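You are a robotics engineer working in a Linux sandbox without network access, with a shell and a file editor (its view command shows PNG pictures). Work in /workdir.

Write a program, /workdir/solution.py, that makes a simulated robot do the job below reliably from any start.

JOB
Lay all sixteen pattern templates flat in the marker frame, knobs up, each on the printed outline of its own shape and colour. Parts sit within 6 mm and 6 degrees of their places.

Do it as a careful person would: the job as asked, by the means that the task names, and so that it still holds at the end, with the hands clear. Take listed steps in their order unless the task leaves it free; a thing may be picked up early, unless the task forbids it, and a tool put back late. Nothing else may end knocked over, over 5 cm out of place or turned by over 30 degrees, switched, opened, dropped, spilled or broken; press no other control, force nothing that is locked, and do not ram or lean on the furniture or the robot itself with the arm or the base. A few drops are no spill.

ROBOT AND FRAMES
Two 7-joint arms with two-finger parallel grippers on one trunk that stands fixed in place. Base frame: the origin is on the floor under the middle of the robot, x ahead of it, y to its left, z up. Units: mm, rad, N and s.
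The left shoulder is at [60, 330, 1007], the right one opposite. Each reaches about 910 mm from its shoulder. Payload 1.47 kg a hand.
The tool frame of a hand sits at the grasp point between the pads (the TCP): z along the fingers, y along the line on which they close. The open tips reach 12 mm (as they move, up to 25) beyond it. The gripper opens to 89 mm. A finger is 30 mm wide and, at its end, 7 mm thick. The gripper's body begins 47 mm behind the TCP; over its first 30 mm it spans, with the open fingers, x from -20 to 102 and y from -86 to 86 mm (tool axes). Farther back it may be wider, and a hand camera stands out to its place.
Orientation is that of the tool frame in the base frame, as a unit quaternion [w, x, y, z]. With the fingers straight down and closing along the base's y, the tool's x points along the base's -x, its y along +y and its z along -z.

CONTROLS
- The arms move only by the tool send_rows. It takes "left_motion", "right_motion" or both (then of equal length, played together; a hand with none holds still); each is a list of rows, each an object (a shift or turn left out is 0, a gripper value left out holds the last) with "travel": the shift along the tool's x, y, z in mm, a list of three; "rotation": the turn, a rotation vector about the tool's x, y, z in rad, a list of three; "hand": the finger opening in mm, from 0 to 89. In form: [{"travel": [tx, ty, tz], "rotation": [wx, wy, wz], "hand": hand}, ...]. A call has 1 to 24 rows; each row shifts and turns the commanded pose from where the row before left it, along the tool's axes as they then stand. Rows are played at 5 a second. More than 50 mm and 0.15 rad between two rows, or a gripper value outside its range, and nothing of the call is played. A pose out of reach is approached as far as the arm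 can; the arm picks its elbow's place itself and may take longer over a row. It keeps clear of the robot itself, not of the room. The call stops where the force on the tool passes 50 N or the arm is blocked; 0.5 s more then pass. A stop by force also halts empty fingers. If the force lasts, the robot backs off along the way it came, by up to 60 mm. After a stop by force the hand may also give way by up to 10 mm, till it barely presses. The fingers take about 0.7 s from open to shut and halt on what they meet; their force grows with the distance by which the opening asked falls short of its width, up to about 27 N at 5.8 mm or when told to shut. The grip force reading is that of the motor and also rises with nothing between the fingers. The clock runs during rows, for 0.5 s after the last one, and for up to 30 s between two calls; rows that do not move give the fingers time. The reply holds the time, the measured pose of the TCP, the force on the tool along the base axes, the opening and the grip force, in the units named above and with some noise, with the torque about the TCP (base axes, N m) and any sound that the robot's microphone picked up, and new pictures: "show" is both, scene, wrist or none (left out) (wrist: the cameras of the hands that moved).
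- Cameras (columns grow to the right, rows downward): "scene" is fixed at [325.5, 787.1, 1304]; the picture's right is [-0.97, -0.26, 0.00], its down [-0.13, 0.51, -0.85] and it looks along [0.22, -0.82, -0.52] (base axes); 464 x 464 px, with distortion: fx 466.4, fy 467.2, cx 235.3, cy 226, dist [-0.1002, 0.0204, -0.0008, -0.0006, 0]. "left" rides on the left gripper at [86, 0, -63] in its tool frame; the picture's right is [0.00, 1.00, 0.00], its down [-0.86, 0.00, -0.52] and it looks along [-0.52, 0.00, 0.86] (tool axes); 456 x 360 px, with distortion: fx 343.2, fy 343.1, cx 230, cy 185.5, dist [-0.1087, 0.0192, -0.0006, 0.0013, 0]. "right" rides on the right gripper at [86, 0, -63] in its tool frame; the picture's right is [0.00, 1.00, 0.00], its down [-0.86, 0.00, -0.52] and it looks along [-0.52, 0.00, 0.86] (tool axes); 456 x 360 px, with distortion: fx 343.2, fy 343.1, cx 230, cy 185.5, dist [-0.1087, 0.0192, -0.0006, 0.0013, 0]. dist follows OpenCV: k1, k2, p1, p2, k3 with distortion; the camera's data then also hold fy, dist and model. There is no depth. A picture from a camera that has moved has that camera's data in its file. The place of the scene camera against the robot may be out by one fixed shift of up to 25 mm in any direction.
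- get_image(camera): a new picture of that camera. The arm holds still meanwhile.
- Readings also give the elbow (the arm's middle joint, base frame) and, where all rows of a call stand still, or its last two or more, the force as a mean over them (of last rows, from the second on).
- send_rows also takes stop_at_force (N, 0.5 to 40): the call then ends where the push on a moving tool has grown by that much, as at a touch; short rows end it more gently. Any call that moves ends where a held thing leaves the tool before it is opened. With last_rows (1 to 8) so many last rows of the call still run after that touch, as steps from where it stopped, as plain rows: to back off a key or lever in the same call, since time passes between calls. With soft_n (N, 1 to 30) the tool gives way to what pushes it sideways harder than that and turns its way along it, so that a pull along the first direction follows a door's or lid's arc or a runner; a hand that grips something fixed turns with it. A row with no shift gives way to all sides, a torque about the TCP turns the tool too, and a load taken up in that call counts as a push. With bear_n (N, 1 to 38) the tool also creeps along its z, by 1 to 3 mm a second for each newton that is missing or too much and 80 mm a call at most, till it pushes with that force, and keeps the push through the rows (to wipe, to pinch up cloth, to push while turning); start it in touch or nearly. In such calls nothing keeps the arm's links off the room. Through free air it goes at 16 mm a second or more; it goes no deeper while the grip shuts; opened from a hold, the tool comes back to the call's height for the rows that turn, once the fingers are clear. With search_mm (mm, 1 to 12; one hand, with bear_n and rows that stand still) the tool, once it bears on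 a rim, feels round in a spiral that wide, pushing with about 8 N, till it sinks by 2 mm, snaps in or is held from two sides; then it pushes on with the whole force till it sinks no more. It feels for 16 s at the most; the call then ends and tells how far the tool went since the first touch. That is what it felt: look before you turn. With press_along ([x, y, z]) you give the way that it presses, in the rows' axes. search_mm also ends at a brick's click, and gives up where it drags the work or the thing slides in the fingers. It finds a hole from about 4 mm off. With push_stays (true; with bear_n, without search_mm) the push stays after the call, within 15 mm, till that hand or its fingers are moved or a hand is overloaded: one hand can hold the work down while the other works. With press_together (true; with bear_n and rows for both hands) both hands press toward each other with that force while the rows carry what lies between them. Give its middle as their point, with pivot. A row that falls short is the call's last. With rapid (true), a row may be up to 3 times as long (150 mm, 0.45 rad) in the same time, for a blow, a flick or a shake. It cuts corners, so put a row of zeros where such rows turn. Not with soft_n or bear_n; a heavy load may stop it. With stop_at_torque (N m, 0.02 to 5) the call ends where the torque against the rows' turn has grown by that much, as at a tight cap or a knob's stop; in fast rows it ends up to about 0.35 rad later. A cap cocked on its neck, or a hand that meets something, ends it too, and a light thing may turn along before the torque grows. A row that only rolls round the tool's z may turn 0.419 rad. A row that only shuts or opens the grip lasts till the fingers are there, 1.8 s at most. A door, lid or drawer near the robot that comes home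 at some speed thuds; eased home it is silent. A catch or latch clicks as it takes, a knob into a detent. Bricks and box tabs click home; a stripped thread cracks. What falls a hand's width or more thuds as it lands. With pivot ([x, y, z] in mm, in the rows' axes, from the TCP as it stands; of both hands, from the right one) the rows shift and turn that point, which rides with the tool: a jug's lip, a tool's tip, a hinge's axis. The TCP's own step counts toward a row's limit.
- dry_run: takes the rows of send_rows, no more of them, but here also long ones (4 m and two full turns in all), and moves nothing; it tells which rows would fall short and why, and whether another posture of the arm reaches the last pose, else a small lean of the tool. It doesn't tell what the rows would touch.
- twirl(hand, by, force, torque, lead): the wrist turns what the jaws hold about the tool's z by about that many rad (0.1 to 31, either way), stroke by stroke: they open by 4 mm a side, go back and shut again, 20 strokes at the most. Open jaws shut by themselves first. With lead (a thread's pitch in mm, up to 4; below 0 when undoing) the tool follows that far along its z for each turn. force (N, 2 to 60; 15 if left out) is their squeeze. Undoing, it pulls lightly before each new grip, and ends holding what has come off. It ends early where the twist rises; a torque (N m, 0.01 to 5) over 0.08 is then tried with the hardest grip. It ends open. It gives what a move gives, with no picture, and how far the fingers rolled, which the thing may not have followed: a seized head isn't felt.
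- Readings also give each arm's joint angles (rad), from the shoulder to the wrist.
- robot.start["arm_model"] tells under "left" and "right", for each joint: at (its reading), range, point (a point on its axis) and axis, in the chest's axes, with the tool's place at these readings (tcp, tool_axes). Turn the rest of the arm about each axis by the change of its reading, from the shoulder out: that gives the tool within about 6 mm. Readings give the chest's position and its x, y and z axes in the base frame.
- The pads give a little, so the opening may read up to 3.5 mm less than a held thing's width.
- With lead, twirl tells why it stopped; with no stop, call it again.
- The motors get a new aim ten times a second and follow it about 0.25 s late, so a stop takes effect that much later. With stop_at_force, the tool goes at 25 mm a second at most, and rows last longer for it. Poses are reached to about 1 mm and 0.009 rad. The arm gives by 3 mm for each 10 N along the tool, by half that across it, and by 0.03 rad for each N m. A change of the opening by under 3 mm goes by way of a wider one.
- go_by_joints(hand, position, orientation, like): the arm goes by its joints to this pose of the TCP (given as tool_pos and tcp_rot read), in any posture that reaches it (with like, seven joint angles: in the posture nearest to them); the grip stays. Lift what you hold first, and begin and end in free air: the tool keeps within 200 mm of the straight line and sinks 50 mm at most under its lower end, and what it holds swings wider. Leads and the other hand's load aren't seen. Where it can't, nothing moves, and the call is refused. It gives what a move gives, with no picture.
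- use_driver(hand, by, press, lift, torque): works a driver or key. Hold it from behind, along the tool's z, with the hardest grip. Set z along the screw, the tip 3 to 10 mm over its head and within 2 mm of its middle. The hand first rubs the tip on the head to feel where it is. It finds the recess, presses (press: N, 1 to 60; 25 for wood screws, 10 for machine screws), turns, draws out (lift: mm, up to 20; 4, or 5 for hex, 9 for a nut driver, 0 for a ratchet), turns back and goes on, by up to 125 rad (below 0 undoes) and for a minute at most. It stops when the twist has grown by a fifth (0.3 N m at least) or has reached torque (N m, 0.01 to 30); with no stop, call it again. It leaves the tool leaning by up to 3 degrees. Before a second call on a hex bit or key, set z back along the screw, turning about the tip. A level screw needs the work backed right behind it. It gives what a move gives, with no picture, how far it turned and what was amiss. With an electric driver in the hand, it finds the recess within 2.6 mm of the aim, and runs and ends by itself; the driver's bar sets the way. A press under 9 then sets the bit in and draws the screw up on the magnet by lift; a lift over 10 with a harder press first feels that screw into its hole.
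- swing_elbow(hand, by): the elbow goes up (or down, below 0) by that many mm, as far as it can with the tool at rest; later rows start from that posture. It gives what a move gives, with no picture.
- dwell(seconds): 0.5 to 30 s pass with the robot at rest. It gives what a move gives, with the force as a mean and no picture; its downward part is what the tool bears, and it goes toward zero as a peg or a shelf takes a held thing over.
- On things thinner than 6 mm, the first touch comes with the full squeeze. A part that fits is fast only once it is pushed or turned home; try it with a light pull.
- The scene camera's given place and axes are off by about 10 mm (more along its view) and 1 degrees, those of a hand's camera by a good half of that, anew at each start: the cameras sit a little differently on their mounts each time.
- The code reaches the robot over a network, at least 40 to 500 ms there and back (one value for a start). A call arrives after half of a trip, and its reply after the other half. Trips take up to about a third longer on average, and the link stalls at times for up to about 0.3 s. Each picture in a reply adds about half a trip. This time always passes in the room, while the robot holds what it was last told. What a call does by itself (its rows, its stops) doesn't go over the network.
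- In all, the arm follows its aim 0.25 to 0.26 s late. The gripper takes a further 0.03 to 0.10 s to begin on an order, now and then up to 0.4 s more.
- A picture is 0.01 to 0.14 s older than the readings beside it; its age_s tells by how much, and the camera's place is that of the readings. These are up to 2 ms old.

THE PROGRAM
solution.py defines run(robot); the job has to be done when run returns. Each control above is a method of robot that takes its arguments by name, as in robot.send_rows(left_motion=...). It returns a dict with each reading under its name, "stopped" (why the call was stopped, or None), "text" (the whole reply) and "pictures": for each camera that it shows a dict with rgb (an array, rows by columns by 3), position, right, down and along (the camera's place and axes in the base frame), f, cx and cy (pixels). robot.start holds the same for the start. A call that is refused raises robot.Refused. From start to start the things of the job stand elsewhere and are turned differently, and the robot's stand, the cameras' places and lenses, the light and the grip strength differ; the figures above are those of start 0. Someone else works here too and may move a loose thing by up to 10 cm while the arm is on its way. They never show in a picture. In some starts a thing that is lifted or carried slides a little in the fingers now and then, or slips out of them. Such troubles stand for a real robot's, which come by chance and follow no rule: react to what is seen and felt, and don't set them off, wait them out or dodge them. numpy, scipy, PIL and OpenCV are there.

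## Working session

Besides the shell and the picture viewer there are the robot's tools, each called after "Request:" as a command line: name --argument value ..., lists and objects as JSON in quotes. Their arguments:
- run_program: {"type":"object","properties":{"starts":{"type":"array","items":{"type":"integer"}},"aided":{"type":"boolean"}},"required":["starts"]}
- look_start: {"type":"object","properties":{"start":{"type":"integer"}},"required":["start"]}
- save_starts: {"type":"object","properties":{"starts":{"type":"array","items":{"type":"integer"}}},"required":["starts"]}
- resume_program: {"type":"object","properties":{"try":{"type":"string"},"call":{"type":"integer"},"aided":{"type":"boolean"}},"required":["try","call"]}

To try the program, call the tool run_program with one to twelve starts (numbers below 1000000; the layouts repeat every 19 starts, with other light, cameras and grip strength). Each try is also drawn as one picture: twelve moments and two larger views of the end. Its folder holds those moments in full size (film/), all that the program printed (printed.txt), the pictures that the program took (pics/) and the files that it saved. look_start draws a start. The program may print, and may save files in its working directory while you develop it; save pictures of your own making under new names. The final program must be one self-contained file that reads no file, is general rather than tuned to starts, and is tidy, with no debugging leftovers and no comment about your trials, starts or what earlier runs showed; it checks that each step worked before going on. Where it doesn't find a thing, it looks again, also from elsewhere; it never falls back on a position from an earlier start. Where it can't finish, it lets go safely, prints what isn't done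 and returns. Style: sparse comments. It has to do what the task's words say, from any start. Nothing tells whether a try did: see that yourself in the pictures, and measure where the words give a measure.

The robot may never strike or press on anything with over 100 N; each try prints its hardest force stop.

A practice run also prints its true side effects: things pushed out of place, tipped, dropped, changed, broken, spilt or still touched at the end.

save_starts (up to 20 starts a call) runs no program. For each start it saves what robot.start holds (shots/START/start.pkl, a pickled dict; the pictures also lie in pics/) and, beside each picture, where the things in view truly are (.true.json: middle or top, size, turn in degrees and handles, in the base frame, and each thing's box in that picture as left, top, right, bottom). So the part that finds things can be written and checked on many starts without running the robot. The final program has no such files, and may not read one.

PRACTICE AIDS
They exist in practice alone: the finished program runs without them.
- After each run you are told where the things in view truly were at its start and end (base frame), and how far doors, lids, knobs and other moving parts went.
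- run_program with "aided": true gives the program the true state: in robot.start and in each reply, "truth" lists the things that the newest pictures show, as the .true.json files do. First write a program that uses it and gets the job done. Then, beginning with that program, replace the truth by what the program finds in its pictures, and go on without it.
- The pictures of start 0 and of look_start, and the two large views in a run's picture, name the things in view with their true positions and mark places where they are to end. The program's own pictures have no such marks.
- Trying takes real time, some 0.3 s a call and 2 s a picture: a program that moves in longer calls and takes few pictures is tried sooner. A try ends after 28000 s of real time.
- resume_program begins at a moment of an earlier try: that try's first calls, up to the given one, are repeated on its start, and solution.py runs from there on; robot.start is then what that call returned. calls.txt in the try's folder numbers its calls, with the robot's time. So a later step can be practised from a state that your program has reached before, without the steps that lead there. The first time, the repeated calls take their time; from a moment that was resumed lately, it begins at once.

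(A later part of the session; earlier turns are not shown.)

```bash
cd /workdir && cat src/p4_survey.py src/p5_job.py
```

```text
# ---------------------------------------------------------------- what is where

OPEN, LOOSE = 28.0, 21.0
FLAT = (1.0, 1.0, 0.01, 1e-4, 1e-4, 0.03)
FROM_ABOVE = [(0, 35), (0, 42), (0, 25), (40, 33), (-40, 33), (75, 31), (-75, 31), (0, 50), (150, 5), (0, 10)]
FROM_LEFT = [(80, 10), (120, 10), (60, 25), (50, 40), (25, 50)]
FROM_RIGHT = [(-azimuth, lean) for azimuth, lean in FROM_LEFT]
FROM_BEHIND = [(150, -12), (-150, -12), (150, -20), (-150, -20), (0, 55)]
FROM_AHEAD = [(150, 25), (-150, 25), (120, 25), (-120, 25), (0, 12), (90, 35), (-90, 35), (0, 48)]


class GiveUp(Exception):
    pass


def aimed(target, distance, azimuth, lean):
    """The tool pose whose camera looks at a point from that far."""
    R = tool_turn(np.radians(azimuth), np.radians(lean))
    return pose(target - R @ (CAMERA[:3, 2] * distance + CAMERA[:3, 3]), R)


def within(T, half, points):
    return (abs(apply(inv(T), points)[..., :2]) < half).all(-1)


class Bench:
    """What is known of the table, and the looks that keep it up to date."""

    def __init__(self, robot):
        self.arms = [Arm(robot, "left"), Arm(robot, "right")]
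        self.active = None
        self.wall = (max(arm.tool[0, 3] for arm in self.arms) + 180, 0.0)
        self.floor = robot.start["chest position"][2] - 250
        self.frame = self.board = None
        self.pieces = []

    @property
    def table(self):
        return self.floor - FRAME_BASE - BOARD_THICK

    def laid(self):
        return [piece for piece in self.pieces if piece.slot]

    def solids(self, *without):
        return solids_of(p for p in self.pieces if p not in without) + rim_solids(self.frame)

    def room(self, without=None):
        solids = []
        if self.frame is not None:
            solids = self.solids(without) + [Solid(rectangle(*-FRAME_OUTER, *FRAME_OUTER), -FRAME_BASE, 0, self.frame)]
        if self.board is not None:
            solids.append(Solid(rectangle(*-BOARD_HALF, *BOARD_HALF), -BOARD_THICK, 0, self.board))
        return Room(self.wall, self.table, solids)

    def use(self, arm):
        """Only one arm at a time is over the table."""
        for other in self.arms:
            if other is not arm and np.linalg.norm(other.aim[:3, 3] - other.home[:3, 3]) > 30:
                other.travel(other.home, self.room())
        self.active = arm

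    def take(self, arm, tool):
        self.use(arm)
        arm.travel(tool, self.room())
        return arm.look()

    def look_at(self, arm, target, distance, ways):
        """A picture, if there is one to be had, from the first (azimuth, lean) way that the arm can take."""
        toward = target - arm.kinematics.shoulder
        bearing = np.degrees(np.arctan2(toward[1], toward[0]))
        tools = np.array([aimed(target, distance, bearing + azimuth, lean) for azimuth, lean in ways])
        good = (arm.kinematics.solve(tools)[1] > -0.05) & (self.room().slack(tools, OPEN) > 20)
        good &= (tools[:, 1, 3] * arm.side > -330) & (tools[:, 0, 3] > 230)
        for tool in tools[good][:2]:
            try:
                return [self.take(arm, tool)]
            except Retry as trouble:
                log("no view:", trouble)
        return []

    def look_round(self, point, distance=320):
        arm = self.arms[int(point[1] < 0)]
        target = np.array([min(point[0], self.wall[0] - 60), point[1], self.floor])
        return [v for ways in (FROM_ABOVE, FROM_LEFT, FROM_RIGHT) for v in self.look_at(arm, target, distance, ways)]

    def look_at_frame(self):
        views = []
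        for arm in sorted(self.arms, key=lambda arm: arm is not self.active):
            target = self.frame[:3, 3] + (0, 45 * arm.side, 0)
            for ways in (FROM_ABOVE, FROM_LEFT if arm.side > 0 else FROM_RIGHT, FROM_BEHIND):
                views += self.look_at(arm, target, 290, ways)
        return views

    def sweep(self, shift=0.0):
        views = []
        for arm in sorted(self.arms, key=lambda arm: arm is not self.active):
            for row, back in enumerate((120, 270, 410)):
                for side in (90, 270, 450)[::-1 if row == 1 else 1]:
                    middle = (self.frame if self.board is None else self.board)[1, 3]
                    target = np.array([self.wall[0] - back + shift / 2, middle + (side + shift) * arm.side, self.floor])
                    views += self.look_at(arm, target, 340, FROM_ABOVE)
        return views

    def first_look(self):
        """Finds the wall and the frame roughly, from where the hands can safely be."""
        views = []
        for arm in self.arms:
            views.append(arm.look())
            arm.grip(OPEN)
        for x, y, lean in ((450, 150, 60), (470, 260, 66), (430, 100, 45)):
            for arm in self.arms[::-1]:
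                tool = pose((x, y * arm.side - 30, self.floor + 280), tool_turn(0.25 * arm.side, np.radians(lean)))
                views.append(self.take(arm, tool))
                arm.gains = 72 / mat_shade([view for view in views if view.arm is arm])
            for view in views:
                view.calibrate(view.arm.mount, view.arm.gains)
            (score, p, yaw), z = max((spot_frame(Map(views, z, 5), np.radians(np.arange(0, 360, 4))), z)
                                     for z in self.floor + np.arange(-40, 41, 20))
            if score > 55000:
                self.floor, self.frame = z, level((*p, z), yaw)
                if self.find_wall(views):
                    return views
        raise GiveUp("the marker frame or the wall behind it was not found")

    def find_wall(self, views):
        score, edge, slope = spot_wall(Map(views, self.table, 1.5), self.frame[0, 3] + 110)
        if score > 8:
            self.wall = (edge + 6, slope)
        return score > 8

    def calibrate(self):
        """Measures how both cameras sit on their hands, with the frame's print as the target."""
        for _ in range(3):
            views, groups = self.first_look(), []
            for arm in self.arms:
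                target = self.frame[:3, 3] + (0, 30 * arm.side, 0)
                taken = [view for ways in (FROM_ABOVE, FROM_LEFT, FROM_RIGHT, FROM_BEHIND, FROM_AHEAD)
                         for view in self.look_at(arm, target, 250, ways)]
                fits = [fit_frame([view], self.frame, [], (20, 20, 15, 0.03, 0.03, 0.1), (12, 7, 3.5, 1.5))
                        for view in taken]
                groups.append([fit for fit in fits if fit.share > 0.6 and fit.found > 150])
                views += taken
            if min(map(len, groups)) < 3:
                continue
            frame, mounts, residual = fit_mounts(groups, self.frame)
            log("calibration", frame[:3, 3], residual, list(map(len, groups)))
            if residual < 0.5:
                self.frame, self.floor = frame, frame[2, 3]
                for arm, mount in zip(self.arms, mounts):
                    arm.mount = mount
                for view in views:
                    view.calibrate(view.arm.mount, view.arm.gains)
                return views
        raise GiveUp("the hand cameras could not be calibrated on the frame")

    def survey(self):
        views = self.calibrate() + self.sweep()
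        self.find_wall(views)
        score, p, yaw = spot_board(Map(views, self.floor - FRAME_BASE, 2), np.radians(np.arange(-8, 8.1, 0.5)))
        if score < 20000:
            raise GiveUp("the board under the frame was not found")
        self.board = level((*p, self.floor - FRAME_BASE), yaw)
        self.update(views)

    def shift_frame(self, frame):
        frame = level((*frame[:2, 3], self.floor), yaw_of(frame))
        for piece in self.laid():
            piece.T = frame @ inv(self.frame) @ piece.T
        self.frame = frame

    def track_frame(self, views, spread=(2, 2, 0.01, 1e-4, 1e-4, 0.01), reaches=(3.5, 1.5, 0.8)):
        """Follows the frame; tells whether the pictures show it about where it was."""
        laid = [(piece.shape, inv(self.frame) @ piece.T) for piece in self.laid()]
        loose = solids_of(piece for piece in self.pieces if not piece.slot)
        fit = fit_frame(views, self.frame, loose, spread, reaches, laid)
        log("   frame", fit.found, fit.tried, (fit.T - self.frame)[:2, 3], np.degrees(wrap(yaw_of(fit.T) - yaw_of(self.frame))))
        if fit.share > 0.55 and fit.found >= 15:
            self.shift_frame(fit.T)
        return fit.share > 0.55 or fit.tried < 15

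    def find_frame(self):
        for distance in (380, 430):
            views = self.look_round(self.frame[:3, 3], distance)
            score, p, yaw = spot_frame(Map(views, self.floor, 3), np.radians(np.arange(0, 360, 3)))
            if views:
                self.shift_frame(level((*p, self.floor), yaw))
                if self.track_frame(views, (15, 15, 0.01, 1e-4, 1e-4, 0.1), (10, 6, 3, 1.5)):
                    return views
        raise Retry("the frame was not found again")

    def settle(self, piece):
        """A template that is all but level lies on the frame's floor, the board or the table."""
        p = piece.T[:3, 3]
        z = self.table + BOARD_THICK * within(self.board, BOARD_HALF, p)
        z = self.floor if within(self.frame, FRAME_INNER, p) else z
        piece.slot = self.slot_of(piece)
        if piece.slot or (tilt_of(piece.T) < 0.07 and abs(p[2] - z) < 3.5):
            solids = self.solids(piece)
            free = fit_piece(piece.shape, piece.T, piece.views, solids, (1, 1, 1, 0.02, 0.02, 0.02), (1,))
            flat = fit_piece(piece.shape, level((*p[:2], z), yaw_of(piece.T)), piece.views, solids, FLAT, (2.5, 1))
            if piece.slot or abs(p[2] - z) < 1.0 or flat.share > free.share - 0.12:
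                piece.T = flat.T

    def slot_of(self, piece):
        """The slot in which a template lies flat, if any."""
        place = inv(self.frame) @ piece.T
        if place[2, 3] < 1.2 and tilt_of(place) < 0.08:
            for slot in SLOTS:
                off = inv(slot.T) @ place
                if (slot.shape is piece.shape and np.linalg.norm(off[:2, 3]) < 4.8
                        and min(abs(wrap(yaw_of(off) - turn)) for turn in slot.shape.turns) < 0.075):
                    return slot
        return None

    def confirm(self, piece, views):
        """Refits a template to new pictures; False where they show that it is no longer there."""
        views = best_views(views, piece.T[:3, 3], 4)
        if not views:
            return True
        spread = (2, 2, 1.5, 0.03, 0.03, 0.03)
        fit = fit_piece(piece.shape, piece.T, views, self.solids(piece), spread, (4, 2, 1))
        if max(map(fit.share_in, views)) < 0.6:
            piece.views and log("   not confirmed", piece.shape.name, fit.found, fit.tried)
            return fit.tried < 12
        if len(views) > 1 and fit.error[2] < 0.4:
            piece.T, piece.views = fit.T, views
            if piece.slot:
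                log("   laid", piece.shape.name, (inv(piece.slot.T) @ inv(self.frame) @ fit.T)[:3, 3], np.degrees(tilt_of(fit.T)), fit.found, fit.tried)
            self.settle(piece)
        return True

    def on_bench(self, point):
        return within(self.board, BOARD_HALF + (170, 230), point) and self.room().to_wall(point) > -10

    def update(self, views):
        """Checks the frame and the known templates in new pictures, and adds the other templates in them."""
        on_frame = best_views(views[::-1], self.frame[:3, 3], 3)
        if on_frame and not self.track_frame(on_frame):
            views = self.find_frame()
        for piece in list(self.pieces):
            if not self.confirm(piece, views):
                self.pieces.remove(piece)
        for slot in SLOTS:
            T = shifted(self.frame @ slot.T, self.frame[:3, :2] @ slot.pack * 0.7)
            if all(np.linalg.norm((piece.T - T)[:2, 3]) > 15 for piece in self.pieces):
                piece = Piece(slot.shape, T)
                if self.confirm(piece, views) and piece.slot and painted(piece):
                    self.pieces.append(piece)
        for piece in find_pieces(views, self.pieces, rim_solids(self.frame), self.table, self.on_bench):
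            self.pieces.append(piece)
            self.settle(piece)
            log("   found", piece.shape.name, piece.T[:3, 3], np.degrees(yaw_of(piece.T)), np.degrees(tilt_of(piece.T)), piece.misfit)


# ---------------------------------------------------------------- grips and places

AZIMUTHS = np.radians(np.arange(0, 360, 15))
LEANS = np.radians([-60, -45, -30, -15, 0, 10, 20, 30, 40, 50, 60, 72])
BACK_OFF = 70.0


def grip_on_knob(azimuth, lean):
    """The tool in a template's axes: the fingers' lower corner just over the plate and close to the knob."""
    R, tilt = tool_turn(azimuth, lean), abs(lean)
    shift = np.sign(lean) * 15 * np.cos(tilt) * np.clip(tilt / 0.68 - 0.25, 0, 1.6)
    tip = np.array([shift * np.cos(azimuth), shift * np.sin(azimuth), PLATE + 2 + 15 * np.sin(tilt)])
    return pose(tip - FINGERTIP * R[:, 2], R)


GRIPS = np.array([[grip_on_knob(azimuth, lean) for lean in LEANS] for azimuth in AZIMUTHS])
LEAN_COST = np.array([9.0, 6.0, 3.0, 1.2, 0.15, 0.0, 0.0, 0.2, 0.7, 2.0, 4.0, 7.0])
# Held more aslant than this, a template is set down edge first.
RESTING = np.clip(np.arange(len(LEANS)), 2, 9)


def backed(tool, by=BACK_OFF):
    return tool @ pose((0, 0, -by))


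def way_in_slack(room, tools, gap):
    ways = [backed(tools, by) for by in (0, 8, 20, 40, BACK_OFF)] + [shifted(tools, UP * 20), shifted(tools, UP * 45)]
    return np.min([room.slack(way, gap) for way in ways], 0)


def gaps(outline, obstacles, shifts):
    """The least gap between a convex outline and convex obstacles, for each shift of the outline."""
    least = np.full(len(shifts), np.inf)
    for obstacle in obstacles:
        axes = np.vstack([normals(outline), -normals(obstacle)])
        apart = (obstacle @ axes.T).min(0) - (outline @ axes.T).max(0)
        least = np.minimum(least, (apart - shifts @ axes.T).max(1))
    return least


def footprint(shape, T):
    return apply(T, raised(shape.outline, 0.0))[:, :2]


def rim_outlines(T):
    return [solid.corners[:4, :2] for solid in rim_solids(T)]


class Move:
    """A template taken with one grip to a slot (turned one of its ways) or to a resting place."""

    def __init__(self, cost, arm, piece, grip, slot=None, turn=0.0, rest=None):
        self.cost, self.arm, self.piece, self.grip = cost, arm, piece, grip
        self.slot, self.turn, self.rest = slot, turn, rest


class Planner:
    def __init__(self, bench):
        self.bench = bench
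        self.random = np.random.default_rng(0)

    def costs(self, tools, room, gap):
        """For each arm and tool pose, how awkward it is to get there; infinite where it can't be done."""
        flat = tools.reshape(-1, 4, 4)
        slack = way_in_slack(room, flat, gap)
        costs = np.full((2, len(flat)), np.inf)
        for cost, arm in zip(costs, self.bench.arms):
            ok = (slack > 0) & (np.linalg.norm(flat[:, :3, 3] - arm.kinematics.shoulder, axis=1) < 930)
            ok &= flat[:, 1, 3] * arm.side > -330
            if ok.any():
                ease = np.minimum(arm.kinematics.solve(flat[ok])[1], arm.kinematics.solve(backed(flat[ok]))[1] + 0.05)
                cost[ok] = (np.where(ease > -0.1, 25 * np.maximum(0, 0.25 - ease) ** 2, np.inf)
                            + 0.02 * np.maximum(0, 12 - slack[ok]) ** 2)
        return costs.reshape(2, *tools.shape[:-2])

    def resting_places(self, piece, near, count):
        """Level places, well apart, with the turns at which a template lies free there."""
        bench, room = self.bench, self.bench.room(piece)
        others = [footprint(p.shape, p.T) for p in bench.pieces if p is not piece] + rim_outlines(bench.frame)
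        places = []
        for T, half in ((bench.board, BOARD_HALF), (bench.frame, FRAME_INNER)):
            x, y = (np.arange(-h + 30, h - 29, 15) for h in half)
            points = apply(T, block_points(x, y, [0]))
            if T is bench.board:
                points = points[~within(bench.frame, FRAME_OUTER, points)]
            free = []
            for yaw in AZIMUTHS:
                outline = footprint(piece.shape, level((0, 0, 0), yaw))
                corners = points[:, None] + raised(outline, 0.0)
                free.append((gaps(outline, others, points[:, :2]) > 9) & within(T, half + 3, corners).all(1)
                            & (room.to_wall(corners).min(1) > 25))
            places += [(p, turns) for p, turns in zip(points, np.array(free).T) if turns.any()]
        places.sort(key=lambda place: np.linalg.norm(place[0][:2] - near) - 120 * place[1].mean())
        chosen = []
        for point, turns in places:
            if len(chosen) < count and all(np.linalg.norm(point - other) > 70 for other, _ in chosen):
                chosen.append((point, turns))
        return chosen

    def plan(self, piece, slot):
        bench, room = self.bench, self.bench.room(piece)
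        taking = self.costs(piece.T @ GRIPS, room, OPEN) + LEAN_COST
        taking += self.random.uniform(0, min(piece.failures, 3) * 1.5, taking.shape)
        taking += np.array([0.3 * (arm is not bench.active) for arm in bench.arms])[:, None, None]
        laying = np.array([self.costs(bench.frame @ slot.T @ level((*slot.pack @ slot.T[:2, :2], 0), turn) @ GRIPS,
                                      room, LOOSE) for turn in slot.shape.turns])
        laying[..., (LEANS < -0.3) | (LEANS > 0.9)] = np.inf
        total = taking + laying
        turn, arm, azimuth, lean = at = np.unravel_index(total.argmin(), total.shape)
        best = Move(total[at], bench.arms[arm], piece, GRIPS[azimuth, lean], slot, slot.shape.turns[turn])
        if best.cost < 4 or not np.isfinite(taking.min()) or not np.isfinite(laying.min()):
            return best
        laying = laying.min(0) + LEAN_COST
        near = np.array([min(piece.T[0, 3], bench.frame[0, 3]) - 60, (piece.T[1, 3] + 2 * bench.frame[1, 3]) / 3])
        for point, free in self.resting_places(piece, near, 7):
            resting = self.costs(shifted(GRIPS, point), room, OPEN)
            for k in np.flatnonzero(free):
                turned = np.roll(resting, -k, 1)
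                first = taking + turned[..., RESTING]
                cost = first.min() + min((laying + turned).min(), 30 + abs(point[1]) / 50) + 3
                if cost < best.cost:
                    arm, azimuth, lean = np.unravel_index(first.argmin(), first.shape)
                    best = Move(cost, bench.arms[arm], piece, GRIPS[azimuth, lean], rest=level(point, AZIMUTHS[k]))
        return best

    def ways_to_rest(self, arm, piece, held):
        """Poses at which a template can be set down with the grip that it is in, the easiest first."""
        room, ways = self.bench.room(piece), []
        for point, free in self.resting_places(piece, np.array([520, arm.tool[1, 3]]), 8):
            rests = np.array([level(point, yaw) for yaw in AZIMUTHS[free]])
            costs = self.costs(rests @ inv(held), room, OPEN)[self.bench.arms.index(arm)]
            ways.append((costs.min() + np.linalg.norm(point - arm.tool[:3, 3]) / 200, rests[costs.argmin()]))
        return [rest for cost, rest in sorted(ways, key=lambda way: way[0]) if np.isfinite(cost)]

    def next_move(self, patient):
        """The best move for the next open slot; unless patient, for a later one if that has none."""
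        bench = self.bench
        for slot in SLOTS:
            if all(piece.slot is not slot for piece in bench.pieces):
                pieces = [p for p in bench.pieces if p.shape is slot.shape and not p.slot and p.failures < 7]
                moves = [self.plan(piece, slot) for piece in pieces]
                move = min(moves, key=lambda move: move.cost, default=None)
                if move and np.isfinite(move.cost):
                    return move
                if patient:
                    break
        return None

    def berths(self, slot):
        """In the frame: where a template goes in with most room, and where it lies packed against the others."""
        bench = self.bench
        obstacles = rim_outlines(np.eye(4)) + [footprint(p.shape, inv(bench.frame) @ p.T) for p in bench.laid()]
        filled = [piece.slot for piece in bench.laid()]
        pack = slot.pack * all(other in filled for other in SLOTS[:SLOTS.index(slot)])
        steps = np.arange(-3.6, 3.7, 0.15)
        shifts = block_points(steps, steps, [0])[:, :2]
        turns = np.radians(np.arange(-1.5, 1.6, 0.25))[:, None]
        gap = np.array([gaps(footprint(slot.shape, slot.T @ level((0, 0, 0), turn)), obstacles, shifts)
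                        for turn in turns[:, 0]])
        entering = -np.minimum(gap, 2.4) + 0.04 * np.linalg.norm(shifts - pack, axis=1) + 14 * abs(turns)
        lying = 4 * np.maximum(0, -gap) + np.linalg.norm(shifts - pack, axis=1) + 70 * abs(turns)
        best = [np.unravel_index(cost.argmin(), cost.shape) for cost in (entering, lying)]
        log("   berths", shifts[best[0][1]], gap[best[0]], shifts[best[1][1]], gap[best[1]])
        return [shifted(slot.T @ level((0, 0, 0), turns[i, 0]), (*shifts[j], 0)) for i, j in best]
```

```bash
cd /workdir && cat src/p6_run.py; cat t3.py t22.py dev.py ctxlib.py ed.py; ls -la runs/013_start15 runs/012_start3 runs/009_start10
```

```text
# ---------------------------------------------------------------- a template in the fingers

class Hold:
    """A template's pose in the tool, followed by comparing with the picture taken as it was gripped."""

    CELL, PATCH = 0.4, 10
    SLIPS = ((0.15, 0.1, 0.05, 0.001, 0.001, 0.12), (0.15, 0.1, 3, 0.002, 0.004, 0.12), (3, 0.3, 3, 0.004, 0.05, 0.12))
    PLAN = raised(np.stack(np.meshgrid(*[np.arange(-125, 126) * CELL] * 2), -1), PLATE)

    def __init__(self, view, piece, solids):
        self.shape = piece.shape
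        z = unit((inv(view.tool) @ piece.T)[:3, 2] * (1, 0, 1))
        y = unit(np.cross(z, view.tool[:3, :3].T @ piece.T[:3, 0]))
        knob = apply(inv(view.tool) @ piece.T, UP * 16) * (1, 0, 1)
        self.T = pose(knob - 16 * z, np.column_stack([np.cross(y, z), y, z]))
        unsure = tilt_of(piece.T) > 1e-3
        fit = self.fit(view, lambda T, reach: piece_marks(view, T, self.shape, solids, reach),
                       (0.7, 0.25, 0.02 + 0.2 * unsure, 0.002, 0.001 + 0.01 * unsure, 0.02), (2.5, 1.2, 1.0))
        d = inv(view.tool @ self.T) @ fit.T
        log("   hold", fit.found, fit.tried, self.axes().T @ d[:3, 3], np.degrees(self.axes().T @ rotvec(d)))
        self.T = inv(view.tool) @ fit.T
        self.plan = self.plate(view, fit.T)
        points = self.PLAN.reshape(-1, 3)
        plate, knob = self.shape.solids(fit.T)
        free = (plate.distance(apply(fit.T, points - UP)) < -0.9) & view.visible(apply(fit.T, points), [knob], 1.0)
        free = cv2.erode(free.reshape(self.plan.shape).astype(np.uint8), disc(1.4 * self.PATCH), borderValue=0)
        free &= cv2.cornerMinEigenVal(self.plan, 9) > 0.002
        letters = cv2.goodFeaturesToTrack(self.plan, 8, 0.1, self.PATCH, mask=free, blockSize=9)
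        self.letters = [] if letters is None else letters[:, 0].astype(int)

    def axes(self):
        closing = self.T[1, :3]
        return np.column_stack([np.cross(closing, UP), closing, UP])

    def fit(self, view, measure, spread, reaches):
        return Fit(view.tool @ self.T, measure, spread, reaches, axes=self.axes())

    def plate(self, view, T):
        return brightness(view.sample(view.project(apply(T, self.PLAN)))).astype(np.float32)

    def letter_marks(self, view, T, reach):
        h, far = self.PATCH, int(reach / self.CELL) + 2
        seen = np.pad(self.plate(view, T), far, "edge")
        points, found = [], []
        for u, v in self.letters:
            match = cv2.matchTemplate(seen[v - h:v + h + 2 * far + 1, u - h:u + h + 2 * far + 1],
                                      self.plan[v - h:v + h + 1, u - h:u + h + 1], cv2.TM_CCOEFF_NORMED)
            _, best, _, (i, j) = cv2.minMaxLoc(match)
            if best > 0.8 and 0 < min(i, j) and max(i, j) < 2 * far:
                a, c = match[(j, j - 1), (i - 1, i)], match[(j, j + 1), (i + 1, i)]
                shift = np.array([i, j]) - far + 0.5 * (a - c) / np.minimum(a - 2 * best + c, -1e-9)
                points += [self.PLAN[v, u]] * 2
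                found += [self.PLAN[v, u] + raised(shift * self.CELL, 0.0)] * 2
        count = len(points)
        return Marks(view, np.reshape(points, (-1, 3)), np.tile(np.eye(2), (count // 2, 1)),
                     view.project(apply(T, np.reshape(found, (-1, 3)))), np.full(count, 0.2),
                     2 * len(self.letters), far)

    def follow(self, view, solids):
        """Takes account of any slip; tells whether the picture shows the template in the fingers."""
        def measure(T, reach):
            marks = piece_marks(view, T, self.shape, solids, reach)
            for m in marks:
                m.sigma = np.hypot(m.sigma, 0.45)
            return marks + [self.letter_marks(view, T, reach)]

        fit = self.fit(view, measure, (0.1, 0.1, 0.05, 0.001, 0.001, 0.002), (1.2, 0.7))
        log("   grip", fit.found, fit.tried, len(self.letters))
        seen = fit.share > 0.55 and fit.found >= 8
        for spread in self.SLIPS:
            slid = self.fit(view, measure, spread, (8, 4, 2, 1, 0.7))
            d = inv(view.tool @ self.T) @ slid.T
            log("   slip", slid.found, slid.tried, self.axes().T @ d[:3, 3], np.degrees(self.axes().T @ rotvec(d)))
            seen |= slid.share > 0.6 and slid.found >= 10
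            if slid.share > fit.share + 0.06 + 2 / (fit.tried + 1) and (inv(view.tool @ self.T) @ slid.T)[2, 3] < 0.8:
                fit = slid
        if seen:
            self.T = inv(view.tool) @ fit.T
        return seen


# ---------------------------------------------------------------- the job

class Job:
    def __init__(self, robot):
        self.bench = Bench(robot)
        self.planner = Planner(self.bench)
        self.hold = None

    @property
    def held(self):
        return self.hold.T

    def follow_hand(self, arm, piece):
        piece.T = arm.tool @ self.held

    def load(self, piece):
        return apply(self.held, np.vstack([solid.corners for solid in piece.shape.solids(np.eye(4))]))

    def lift_height(self, tool, piece):
        return self.bench.room(piece).top + 9 - apply(tool, self.load(piece))[:, 2].min()

    def check_place(self, piece, view):
        """Measures a template from close by, together with the earlier pictures while they agree."""
        bench, solids = self.bench, self.bench.solids(piece)
        for views, spread in (([view] + piece.views[:3], (3, 3, 5, 0.1, 0.1, 0.1)), ([view], (6, 6, 1, 0.03, 0.03, 0.2))):
            fit = fit_piece(piece.shape, piece.T, views, solids, spread, (6, 3, 1.5, 0.8))
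            log("   place", fit.found, fit.tried, fit.share_in(view), (fit.T - piece.T)[:3, 3], np.degrees(tilt_of(fit.T)))
            if fit.share_in(view) > 0.65 and fit.share > 0.6:
                piece.T, piece.views = fit.T, views
                bench.settle(piece)
                return
        raise Retry("the template is not where it was")

    def pick(self, arm, piece, grip):
        bench = self.bench
        tool = piece.T @ grip
        if way_in_slack(bench.room(piece), tool[None], OPEN)[0] < -3:
            raise Retry("no room for the fingers")
        arm.move(backed(tool), backed(tool, 32))
        arm.trim(backed(tool, 32), 1.2)
        if not arm.feel(backed(tool, 6)) or not arm.feel(tool, step=2.0):
            log("   touched", (inv(tool) @ arm.tool)[:3, 3])
            if (inv(tool) @ arm.tool)[2, 3] < -4.5:
                raise Retry("the fingers met something above the template")
            arm.move(shifted(arm.aim, UP * 1.5))
        arm.grip(0, show="wrist")
        log("   gripped", arm.gap, (inv(tool) @ arm.tool)[:3, 3])
        if not arm.holds():
            raise Retry("the fingers missed the knob")
        self.hold = Hold(arm.view(), piece, bench.solids(piece))
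        piece.slot, piece.views = None, []
        up = shifted(arm.aim, UP * self.lift_height(arm.aim, piece))
        arm.move(shifted(arm.aim, (-1, 0, 8)), shifted(up, (-4, 0, 0)))

    def check_grip(self, arm, piece, view):
        """Measures how the template sits in the fingers."""
        if not arm.holds():
            raise Retry("the template left the fingers")
        if not self.hold.follow(view, [s for s in self.bench.solids(piece) if s.colour]):
            raise Retry("the template was not seen in the fingers")
        self.follow_hand(arm, piece)

    def bring(self, arm, piece, target):
        tool = target @ inv(self.held)
        hover = shifted(tool, UP * self.lift_height(tool, piece))
        arm.carry(hover, self.bench.room(piece), self.load(piece), tool)
        if not arm.holds():
            raise Retry("the template left the fingers")

    def release(self, arm, piece, gap):
        self.follow_hand(arm, piece)
        self.hold = None
        arm.grip(gap)
        tool = arm.aim
        arm.move(backed(tool, 12), backed(tool, 30), backed(tool))
        arm.send([arm.aim], OPEN, show="wrist")
        return arm.view()

    def tool_for(self, place, height):
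        return shifted(self.bench.frame @ place, UP * height) @ inv(self.held)

    def held_place(self, arm):
        return inv(self.bench.frame) @ arm.tool @ self.held

    def report(self, arm, name, place):
        d = self.held_place(arm)
        log("   " + name, (d - place)[:3, 3], np.degrees(rotvec(inv(place) @ d)), arm.force)

    def insert(self, arm, entry):
        """Lowers a template between its neighbours; tells whether it came down on the floor."""
        if not arm.feel(self.tool_for(entry, 9)):
            self.report(arm, "blocked high", entry)
            return False
        arm.trim(self.tool_for(entry, 8))
        self.report(arm, "over", entry)
        touched = not arm.feel(self.tool_for(entry, -4), 2.5, 1.2)
        self.report(arm, "down" if self.held_place(arm)[2, 3] < 2.4 else "blocked", entry)
        return touched and self.held_place(arm)[2, 3] < 2.4

    def pack(self, arm, rest, toward):
        """Slides a template over the floor till it is no longer short of its place."""
        height = self.held_place(arm)[2, 3] + 0.5
        for _ in range(4):
            arm.aim = arm.tool
            arm.move(self.tool_for(shifted(rest, (*0.4 * toward, 0)), height))
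            self.report(arm, "packed", rest)
            short = (rest - self.held_place(arm))[:2, 3]
            if (short * toward < 0.35).all() and abs(short).max() < 1.0:
                break

    def lay(self, arm, piece, slot, turn):
        bench, turn = self.bench, level((0, 0, 0), turn)
        self.bring(arm, piece, bench.frame @ slot.T @ turn)
        for attempt in range(4):
            view = arm.look()
            self.check_grip(arm, piece, view)
            if not bench.track_frame([view]):
                raise Retry("the frame is not where it was")
            entry, rest = (place @ turn for place in self.planner.berths(slot))
            entry = shifted(entry, (*self.planner.random.normal(0, 0.3 * attempt, 2), 0))
            tool = bench.frame @ entry @ inv(self.held)
            if way_in_slack(bench.room(piece), tool[None], LOOSE)[0] < -8:
                raise Retry("no room for the fingers in the frame")
            arm.move(shifted(tool, UP * (arm.aim[2, 3] - tool[2, 3])))
            if self.insert(arm, entry):
                break
            arm.move(shifted(arm.aim, UP * self.lift_height(arm.aim, piece)))
        else:
            raise Retry("the template did not go in")
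        self.pack(arm, rest, np.sign(slot.pack))
        view = self.release(arm, piece, LOOSE)
        piece.T = level((*piece.T[:2, 3], bench.floor), yaw_of(piece.T))
        bench.track_frame([view])
        fit = fit_piece(piece.shape, piece.T, [view], bench.solids(piece), FLAT, (2.5, 1.2, 0.7))
        log("   lies", fit.found, fit.tried, (inv(bench.frame @ rest) @ fit.T)[:3, 3], np.degrees(yaw_of(inv(bench.frame @ rest) @ fit.T)))
        piece.T, piece.views = fit.T, [view]
        piece.slot = bench.slot_of(piece)
        if fit.share < 0.55 or piece.slot is not slot:
            raise Retry("the template does not lie on its outline")
        for other in bench.laid():
            if other is not piece and np.linalg.norm((other.T - piece.T)[:2, 3]) < 110:
                fit = fit_piece(other.shape, other.T, [view], bench.solids(other), np.multiply(FLAT, 0.2), (1.5, 0.7))
                other.T = fit.T if fit.share > 0.6 else other.T

    def set_down(self, arm, piece, rest):
        """Sets a template down at a free place; tells whether it did."""
        grip = inv(self.held)
        lean = np.arctan2(grip[2, 0], -grip[2, 2])
        target = rest @ pose(rot=grip[:3, 1] * (np.clip(lean, *LEANS[RESTING[[0, -1]]]) - lean))
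        target[2, 3] += rest[2, 3] - apply(target, raised(piece.shape.outline, 0.0))[:, 2].min()
        self.bring(arm, piece, target)
        tool = target @ grip
        if arm.feel(shifted(tool, UP * 5)):
            arm.feel(shifted(tool, UP * -8), 3.0, 1.5)
        log("   set down", (arm.tool - tool)[:3, 3])
        if arm.tool[2, 3] > tool[2, 3] + 9:
            arm.move(shifted(arm.aim, UP * self.lift_height(arm.aim, piece)))
            return False
        view = self.release(arm, piece, OPEN)
        piece.T = level((*piece.T[:2, 3], rest[2, 3]), yaw_of(piece.T))
        self.check_place(piece, view)
        return True

    def put_aside(self, arm, piece):
        """Frees the hand: at a free place if one can be reached, else gently where it is."""
        bench = self.bench
        try:
            arm.move(shifted(arm.aim, UP * max(0, self.lift_height(arm.aim, piece))))
            for rest in self.planner.ways_to_rest(arm, piece, self.held)[:3]:
                if self.set_down(arm, piece, rest):
                    return
        except Retry as trouble:
            log("  while putting aside:", trouble)
        if self.hold and arm.holds():
            arm.feel(shifted(arm.aim, UP * (bench.table + 20 - arm.aim[2, 3])), step=3.0)
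            self.release(arm, piece, OPEN)

    def recover(self, arm, piece):
        """After a step that failed: frees the hand, draws it back and looks again."""
        bench = self.bench
        if self.hold and arm.holds():
            self.put_aside(arm, piece)
        if self.hold:
            self.follow_hand(arm, piece)
            self.hold = None
        arm.grip(OPEN)
        if arm.tool[2, 3] < bench.floor + 70:
            arm.move(backed(arm.aim, 15), backed(arm.aim, 55))
        log("  looking round", piece.T[:3, 3])
        bench.update(bench.look_round(piece.T[:3, 3]))

    def make(self, move):
        arm, piece = move.arm, move.piece
        log(piece.shape.name, arm.name, "slot", SLOTS.index(move.slot) if move.slot else move.rest[:3, 3], "lean", np.degrees(np.arcsin(move.grip[2, 0])), "cost", move.cost)
        try:
            self.check_place(piece, self.bench.take(arm, backed(piece.T @ move.grip)))
            if piece.slot:
                return
            self.pick(arm, piece, move.grip)
            if move.slot:
                self.lay(arm, piece, move.slot, move.turn)
            else:
                piece.failures += 0.5
                if not self.set_down(arm, piece, move.rest):
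                    raise Retry("the resting place is taken")
        except Retry as trouble:
            log("  TROUBLE:", trouble)
            piece.failures += 1
            self.recover(arm, piece)

    def open_slots(self):
        return [slot for slot in SLOTS if all(piece.slot is not slot for piece in self.bench.pieces)]

    def work(self):
        bench, sweeps = self.bench, 0
        bench.survey()
        for _ in range(90):
            try:
                if not self.open_slots():
                    bench.update(bench.look_at_frame())
                    if not self.open_slots():
                        return
                move = self.planner.next_move(patient=sweeps < 2)
                if move:
                    self.make(move)
                elif sweeps < 5:
                    sweeps += 1
                    log("SWEEP")
                    bench.update(bench.sweep(50.0 * (sweeps % 3 - 1)) + bench.look_at_frame())
                else:
                    raise GiveUp("no template for them was found within reach")
            except Retry as trouble:
                log("  TROUBLE outside a move:", trouble)
        raise GiveUp("too many steps failed")

    def stand_clear(self):
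        for arm in self.bench.arms:
            try:
                if self.hold and arm.holds():
                    arm.feel(shifted(arm.aim, UP * (self.bench.table + 20 - arm.aim[2, 3])), step=3.0)
                    arm.grip(OPEN)
                    arm.move(backed(arm.aim))
                if np.linalg.norm(arm.aim[:3, 3] - arm.home[:3, 3]) > 30:
                    arm.travel(arm.home, self.bench.room())
            except Retry as trouble:
                print(f"The {arm.name} arm did not get back to its side: {trouble}.")


def run(robot):
    job = Job(robot)
    try:
        job.work()
        print("All sixteen templates lie flat on their outlines.")
    except (GiveUp, Retry, robot.Refused) as trouble:
        print("Not laid:", ", ".join(slot.shape.name for slot in job.open_slots()), f"({trouble}).")
    job.stand_clear()
from dev import *
import dev
dev.DEBUG=len(sys.argv)<4
for i in map(int,sys.argv[1:]):
    st,V,F=calibrated(i)
    t=time.time()
    m=Map(V,752,2)
    b=spot_board(m,np.radians(np.arange(-5,5.1,0.5)));w=spot_wall(Map(V,740,1.5),F[0,3]+110)
    t1=time.time()
    P=find_pieces(V,[],rim_solids(F),740,lambda p:p[0]<w[1]+20 and abs(p[1]-b[1][1])<600 and p[0]>w[1]-470)
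    print(i,'board',round(b[0]),b[1]-F[:2,3],np.degrees(b[2]).round(1),'wall',np.round(w,3),'n',len(P),round(t1-t,1),round(time.time()-t1,1))
    tr=truth(i)[1:]
    for p in P:
        c=apply(p.T,np.array([0,0,11.5]))
        k=min(tr,key=lambda k:np.linalg.norm(np.array(k['centre'])-c))
        d=np.linalg.norm(np.array(k['centre'])-c)
        zt=k["foot_top_z"][0]; zz=apply(p.T,raised(p.shape.outline,0.))[:,2].min()
        bad=(d<12 and abs(zz-zt)>2.5) or d<12 and not k['name'].startswith(p.shape.name) or d<12 and abs(np.degrees(tilt_of(p.T))-k["tilt"])>3 or p.misfit>2.0
        if dev.DEBUG or bad: print('   ',p.shape.name,p.T[:3,3],'yaw',np.degrees(yaw_of(p.T)).round(1),'tilt',np.degrees(tilt_of(p.T)).round(1),'mis',round(p.misfit,2),round(p.fit.share,2),'|',(k['name'][:-9],k["yaw"],k["tilt"],zt) if d<12 else '')
    pickle.dump((b,w,[(p.shape.name,p.T) for p in P]),open(f'cal/p{i}.pkl','wb'))
# replays the first update after a call: t22.py RUN:n ...
from ctxlib import *
import dev
def bench_at(r,n):
    L,C,view=loadrun(r);st=pickle.load(open(f'runs/{r}/log.pkl','rb'))['start']
    e=[e for e in C['ctx'] if e['kind']=='update' and e['n']>int(n)][0]
    B=Bench(FakeRobot(st));B.frame,B.board,B.wall=e['frame'],C['board'],C['wall'];B.floor=B.frame[2,3]
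    for name,T,k in e['before']:
        p=Piece(SHAPES[name],T);p.slot=None if k is None else SLOTS[k];B.pieces.append(p)
    return B,[view(k) for k in e['views']]
if __name__=='__main__':
    _log=dev.log;dev.log=lambda *a:None if a[0].strip() in('laid','frame') else _log(*a)
    ims=[]
    for a in sys.argv[1:]:
        print('==',a);B,V=bench_at(*a.split(':'));old=list(B.pieces);t=time.time();B.update(V)
        print('   n',len(B.pieces),'laid',len(B.laid()),round(time.time()-t,1))
        for p in B.pieces:
            if p not in old and not p.slot:
                ims.append(np.vstack([overlay(v,p.shape,p.T,half=55,k=2) for v in (p.views*3)[:3]]))
    if ims: cv2.imwrite('v/a.png',np.hstack(ims)[...,::-1])
import pickle,sys,time,glob
from tools import sheet,quatR
for f in sorted(glob.glob('/workdir/src/p*.py')): exec(compile(open(f).read(),f,'exec'))
np.set_printoptions(suppress=True,linewidth=170,precision=2)
def mkview(r,h):
    return View(r['pictures'][h],pose(r[h+'_tool_pos'],quatR(r[h+'_tcp_rot'])),r[h+'_finger_gap'])
def truth(i):
    th={}
    for c in ['scene','left','right']:
        import json
        for t in json.load(open(f'/workdir/shots/{i%19}/pics/000_{c}.true.json'))['things']: th[(t['name'],tuple(t['centre']))]=t
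    return list(th.values())
import re,os
def rundir(i): return [d for d in sorted(glob.glob(f'/workdir/runs/00[789]_start{i}'))][-1]
def survey(i):
    L=pickle.load(open(rundir(i)+'/log.pkl','rb'))
    out=[(h,mkview(L['start'],h)) for h in('left','right')]
    for k,kw,r in L['log']:
        for h in r['pictures']: out.append((h,mkview(r,h)))
    first=out[:4]
    gains={h:72/mat_shade([v for g,v in first if g==h]) for h in('left','right')}
    m0=pose(CAMERA[:3,:3].T@CAMERA[:3,3])
    for h,v in out: v.calibrate(m0,gains[h]); v.hand=h
    return L['start'],[v for h,v in out],gains
def calibrated(i):
    st,V,gains=survey(i)
    F,M=pickle.load(open(f'/workdir/cal/{i}.pkl','rb'))
    for v in V: v.calibrate(M[v.hand],gains[v.hand])
    return st,V,F
def log(*a):
    print(*[np.round(x,2) if isinstance(x,(float,np.floating,np.ndarray)) else x for x in a])
class FakeRobot:
    def __init__(s,st): s.start=st
def bench_of(i):
    st=pickle.load(open(f'/workdir/shots/{i}/start.pkl','rb'))
    F,M=pickle.load(open(f'/workdir/cal/{i}.pkl','rb'));b,w,P=pickle.load(open(f'/workdir/cal/p{i}.pkl','rb'))
    B=Bench(FakeRobot(st));B.frame=F;B.floor=F[2,3];B.board=level((*b[1],752),b[2]);B.wall=(w[1]+6,w[2])
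    B.pieces=[Piece(SHAPES[n],T) for n,T in P]
    for p in B.pieces:
        if tilt_of(p.T)<0.06: p.T=level((*p.T[:2,3],752 if within(B.board,BOARD_HALF,p.T[:3,3]) else 740),yaw_of(p.T))
    return B
from dev import *
def loadrun(r):
    d=glob.glob(f'runs/{r}' + '*' * ('start' not in r))[0]
    L=pickle.load(open(d+'/log.pkl','rb'))['log'];C=pickle.load(open(d+'/ctx.pkl','rb'))
    def view(n):
        r=L[n-1][2];h=list(r['pictures'])[0];v=mkview(r,h);v.calibrate(*C['mounts'][h]);v.hand=h;return v
    return L,C,view
def osolids(e,rim=True): return [s for n,T in e['others'] for s in SHAPES[n].solids(T)]+(rim_solids(e['frame']) if rim else [])
def overlay(v,shape,T,marks=(),half=60,k=4,centre=None):
    c=v.project(apply(T,UP*10)) if centre is None else centre
    M=np.array([[k,0,(half-c[0])*k],[0,k,(half-c[1])*k]],float)
    im=cv2.warpAffine((255*(np.clip(v.rgb,0,255)/255)**0.6).astype(np.uint8),M,(2*half*k,2*half*k),flags=cv2.INTER_CUBIC)
    f=lambda p:np.rint((p*k+M[:,2])*8).astype(np.int32)
    a=np.linspace(0,2*np.pi,40);ring=np.stack([np.cos(a),np.sin(a)],1)
    for o,z in((shape.rim,0.),(shape.rim,PLATE),(ring*KNOB,PLATE),(ring*KNOB,HEIGHT)):
        for p in f(v.project(apply(T,raised(o,z)))): cv2.circle(im,tuple(p),8,(255,255,0),-1,cv2.LINE_AA,3)
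    for m in marks:
        for p in f(m.pixel): cv2.circle(im,tuple(p),12,(0,255,255),-1,cv2.LINE_AA,3)
    return im
def sub(p,*pairs):
    s=open(p).read()
    for a,b in pairs:
        assert s.count(a)==1,(p,a,s.count(a))
        s=s.replace(a,b)
    open(p,'w').write(s)
def span(p,a,b,new):
    s=open(p).read();i=s.index(a);j=s.index(b,i) if b else len(s)
    open(p,'w').write(s[:i]+new+s[j:])
runs/009_start10:
total 14336
drwxr-xr-x  2 agent agent     4096 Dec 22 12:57 .
drwxr-xr-x 46 agent agent     4096 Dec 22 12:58 ..
-rw-r--r--  1 agent agent     1139 Jan  1  1970 calls.txt
-rw-r--r--  1 agent agent  1038282 Jan  1  1970 film.png
-rw-r--r--  1 agent agent 13574870 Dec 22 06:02 log.pkl
-rw-r--r--  1 agent agent       72 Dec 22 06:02 printed.txt
-rw-r--r--  1 agent agent    42164 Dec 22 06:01 solution.py

runs/012_start3:
total 27632
drwxr-xr-x  2 agent agent     4096 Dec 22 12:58 .
drwxr-xr-x 46 agent agent     4096 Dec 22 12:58 ..
-rw-r--r--  1 agent agent     3526 Jan  1  1970 calls.txt
-rw-r--r--  1 agent agent    16047 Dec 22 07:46 ctx.pkl
-rw-r--r--  1 agent agent  1026852 Jan  1  1970 film.png
-rw-r--r--  1 agent agent 27137687 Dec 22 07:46 log.pkl
-rw-r--r--  1 agent agent     4003 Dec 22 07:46 log.txt
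-rw-r--r--  1 agent agent     2280 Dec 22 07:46 printed.txt
-rw-r--r--  1 agent agent    87902 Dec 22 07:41 solution.py

runs/013_start15:
total 1396
drwxr-xr-x  2 agent agent   4096 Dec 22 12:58 .
drwxr-xr-x 46 agent agent   4096 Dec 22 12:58 ..
-rw-r--r--  1 agent agent  30243 Jan  1  1970 calls.txt
-rw-r--r--  1 agent agent 237480 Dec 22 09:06 ctx.pkl
-rw-r--r--  1 agent agent 996880 Jan  1  1970 film.png
-rw-r--r--  1 agent agent  49438 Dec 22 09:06 log.txt
-rw-r--r--  1 agent agent   1154 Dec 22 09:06 printed.txt
-rw-r--r--  1 agent agent  90147 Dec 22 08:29 solution.py
```

```bash
cd /workdir && ls -la runs/*/log.pkl | awk '{print $5, $9}'; df -h . | tail -1; nproc; free -m; ls shots | head -30; ls shots/0 shots/0/pics; ls cal | head -50; ls v
```

```text
17496199 runs/003_start12/log.pkl
18991748 runs/004_start12/log.pkl
6615136 runs/005_start4/log.pkl
6615134 runs/005_start9/log.pkl
5628443 runs/006_start8/log.pkl
13574793 runs/007_start12/log.pkl
13077755 runs/007_start8/log.pkl
13574816 runs/008_start0/log.pkl
13574776 runs/008_start1/log.pkl
13077723 runs/008_start2/log.pkl
13574867 runs/008_start3/log.pkl
13087070 runs/008_start4/log.pkl
13077814 runs/008_start5/log.pkl
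13581531 runs/008_start6/log.pkl
13574781 runs/008_start7/log.pkl
13574770 runs/008_start9/log.pkl
13574870 runs/009_start10/log.pkl
13574895 runs/009_start11/log.pkl
13574761 runs/009_start13/log.pkl
13574672 runs/009_start14/log.pkl
13574847 runs/009_start15/log.pkl
13574787 runs/009_start16/log.pkl
13574822 runs/009_start17/log.pkl
13077856 runs/009_start18/log.pkl
27137687 runs/012_start3/log.pkl
/dev/vda        252G  2.0G   80G   3% /
2
               total        used        free      shared  buff/cache   available
Mem:            3984         269        3809          13          61        3715
Swap:              0           0           0
0
1
10
11
12
13
14
15
16
17
18
2
3
4
5
6
7
8
9
shots/0:
pics
start.pkl

shots/0/pics:
000_left.json
000_left.png
000_left.true.json
000_right.json
000_right.png
000_right.true.json
000_scene.json
000_scene.png
000_scene.true.json
0.pkl
1.pkl
10.pkl
11.pkl
12.pkl
13.pkl
14.pkl
15.pkl
16.pkl
17.pkl
18.pkl
2.pkl
3.pkl
4.pkl
5.pkl
6.pkl
7.pkl
8.pkl
9.pkl
colours.pkl
hold_011_start0.pkl
hold_011_start2.pkl
hold_011_start5.pkl
hold_011_start8.pkl
hold_012_start1.pkl
hold_012_start10.pkl
hold_012_start11.pkl
hold_012_start3.pkl
hold_012_start4.pkl
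hold_012_start6.pkl
hold_012_start7.pkl
hold_012_start9.pkl
p0.pkl
p1.pkl
p10.pkl
p11.pkl
p12.pkl
p13.pkl
p14.pkl
p15.pkl
p16.pkl
p17.pkl
p18.pkl
p2.pkl
p3.pkl
p4.pkl
p5.pkl
p6.pkl
p7.pkl
p8.pkl
a.png
b.png
m_left_0.png
m_left_18.png
m_left_9.png
m_right_0.png
m_right_18.png
m_right_9.png
m_scene_0.png
m_scene_18.png
m_scene_9.png
```

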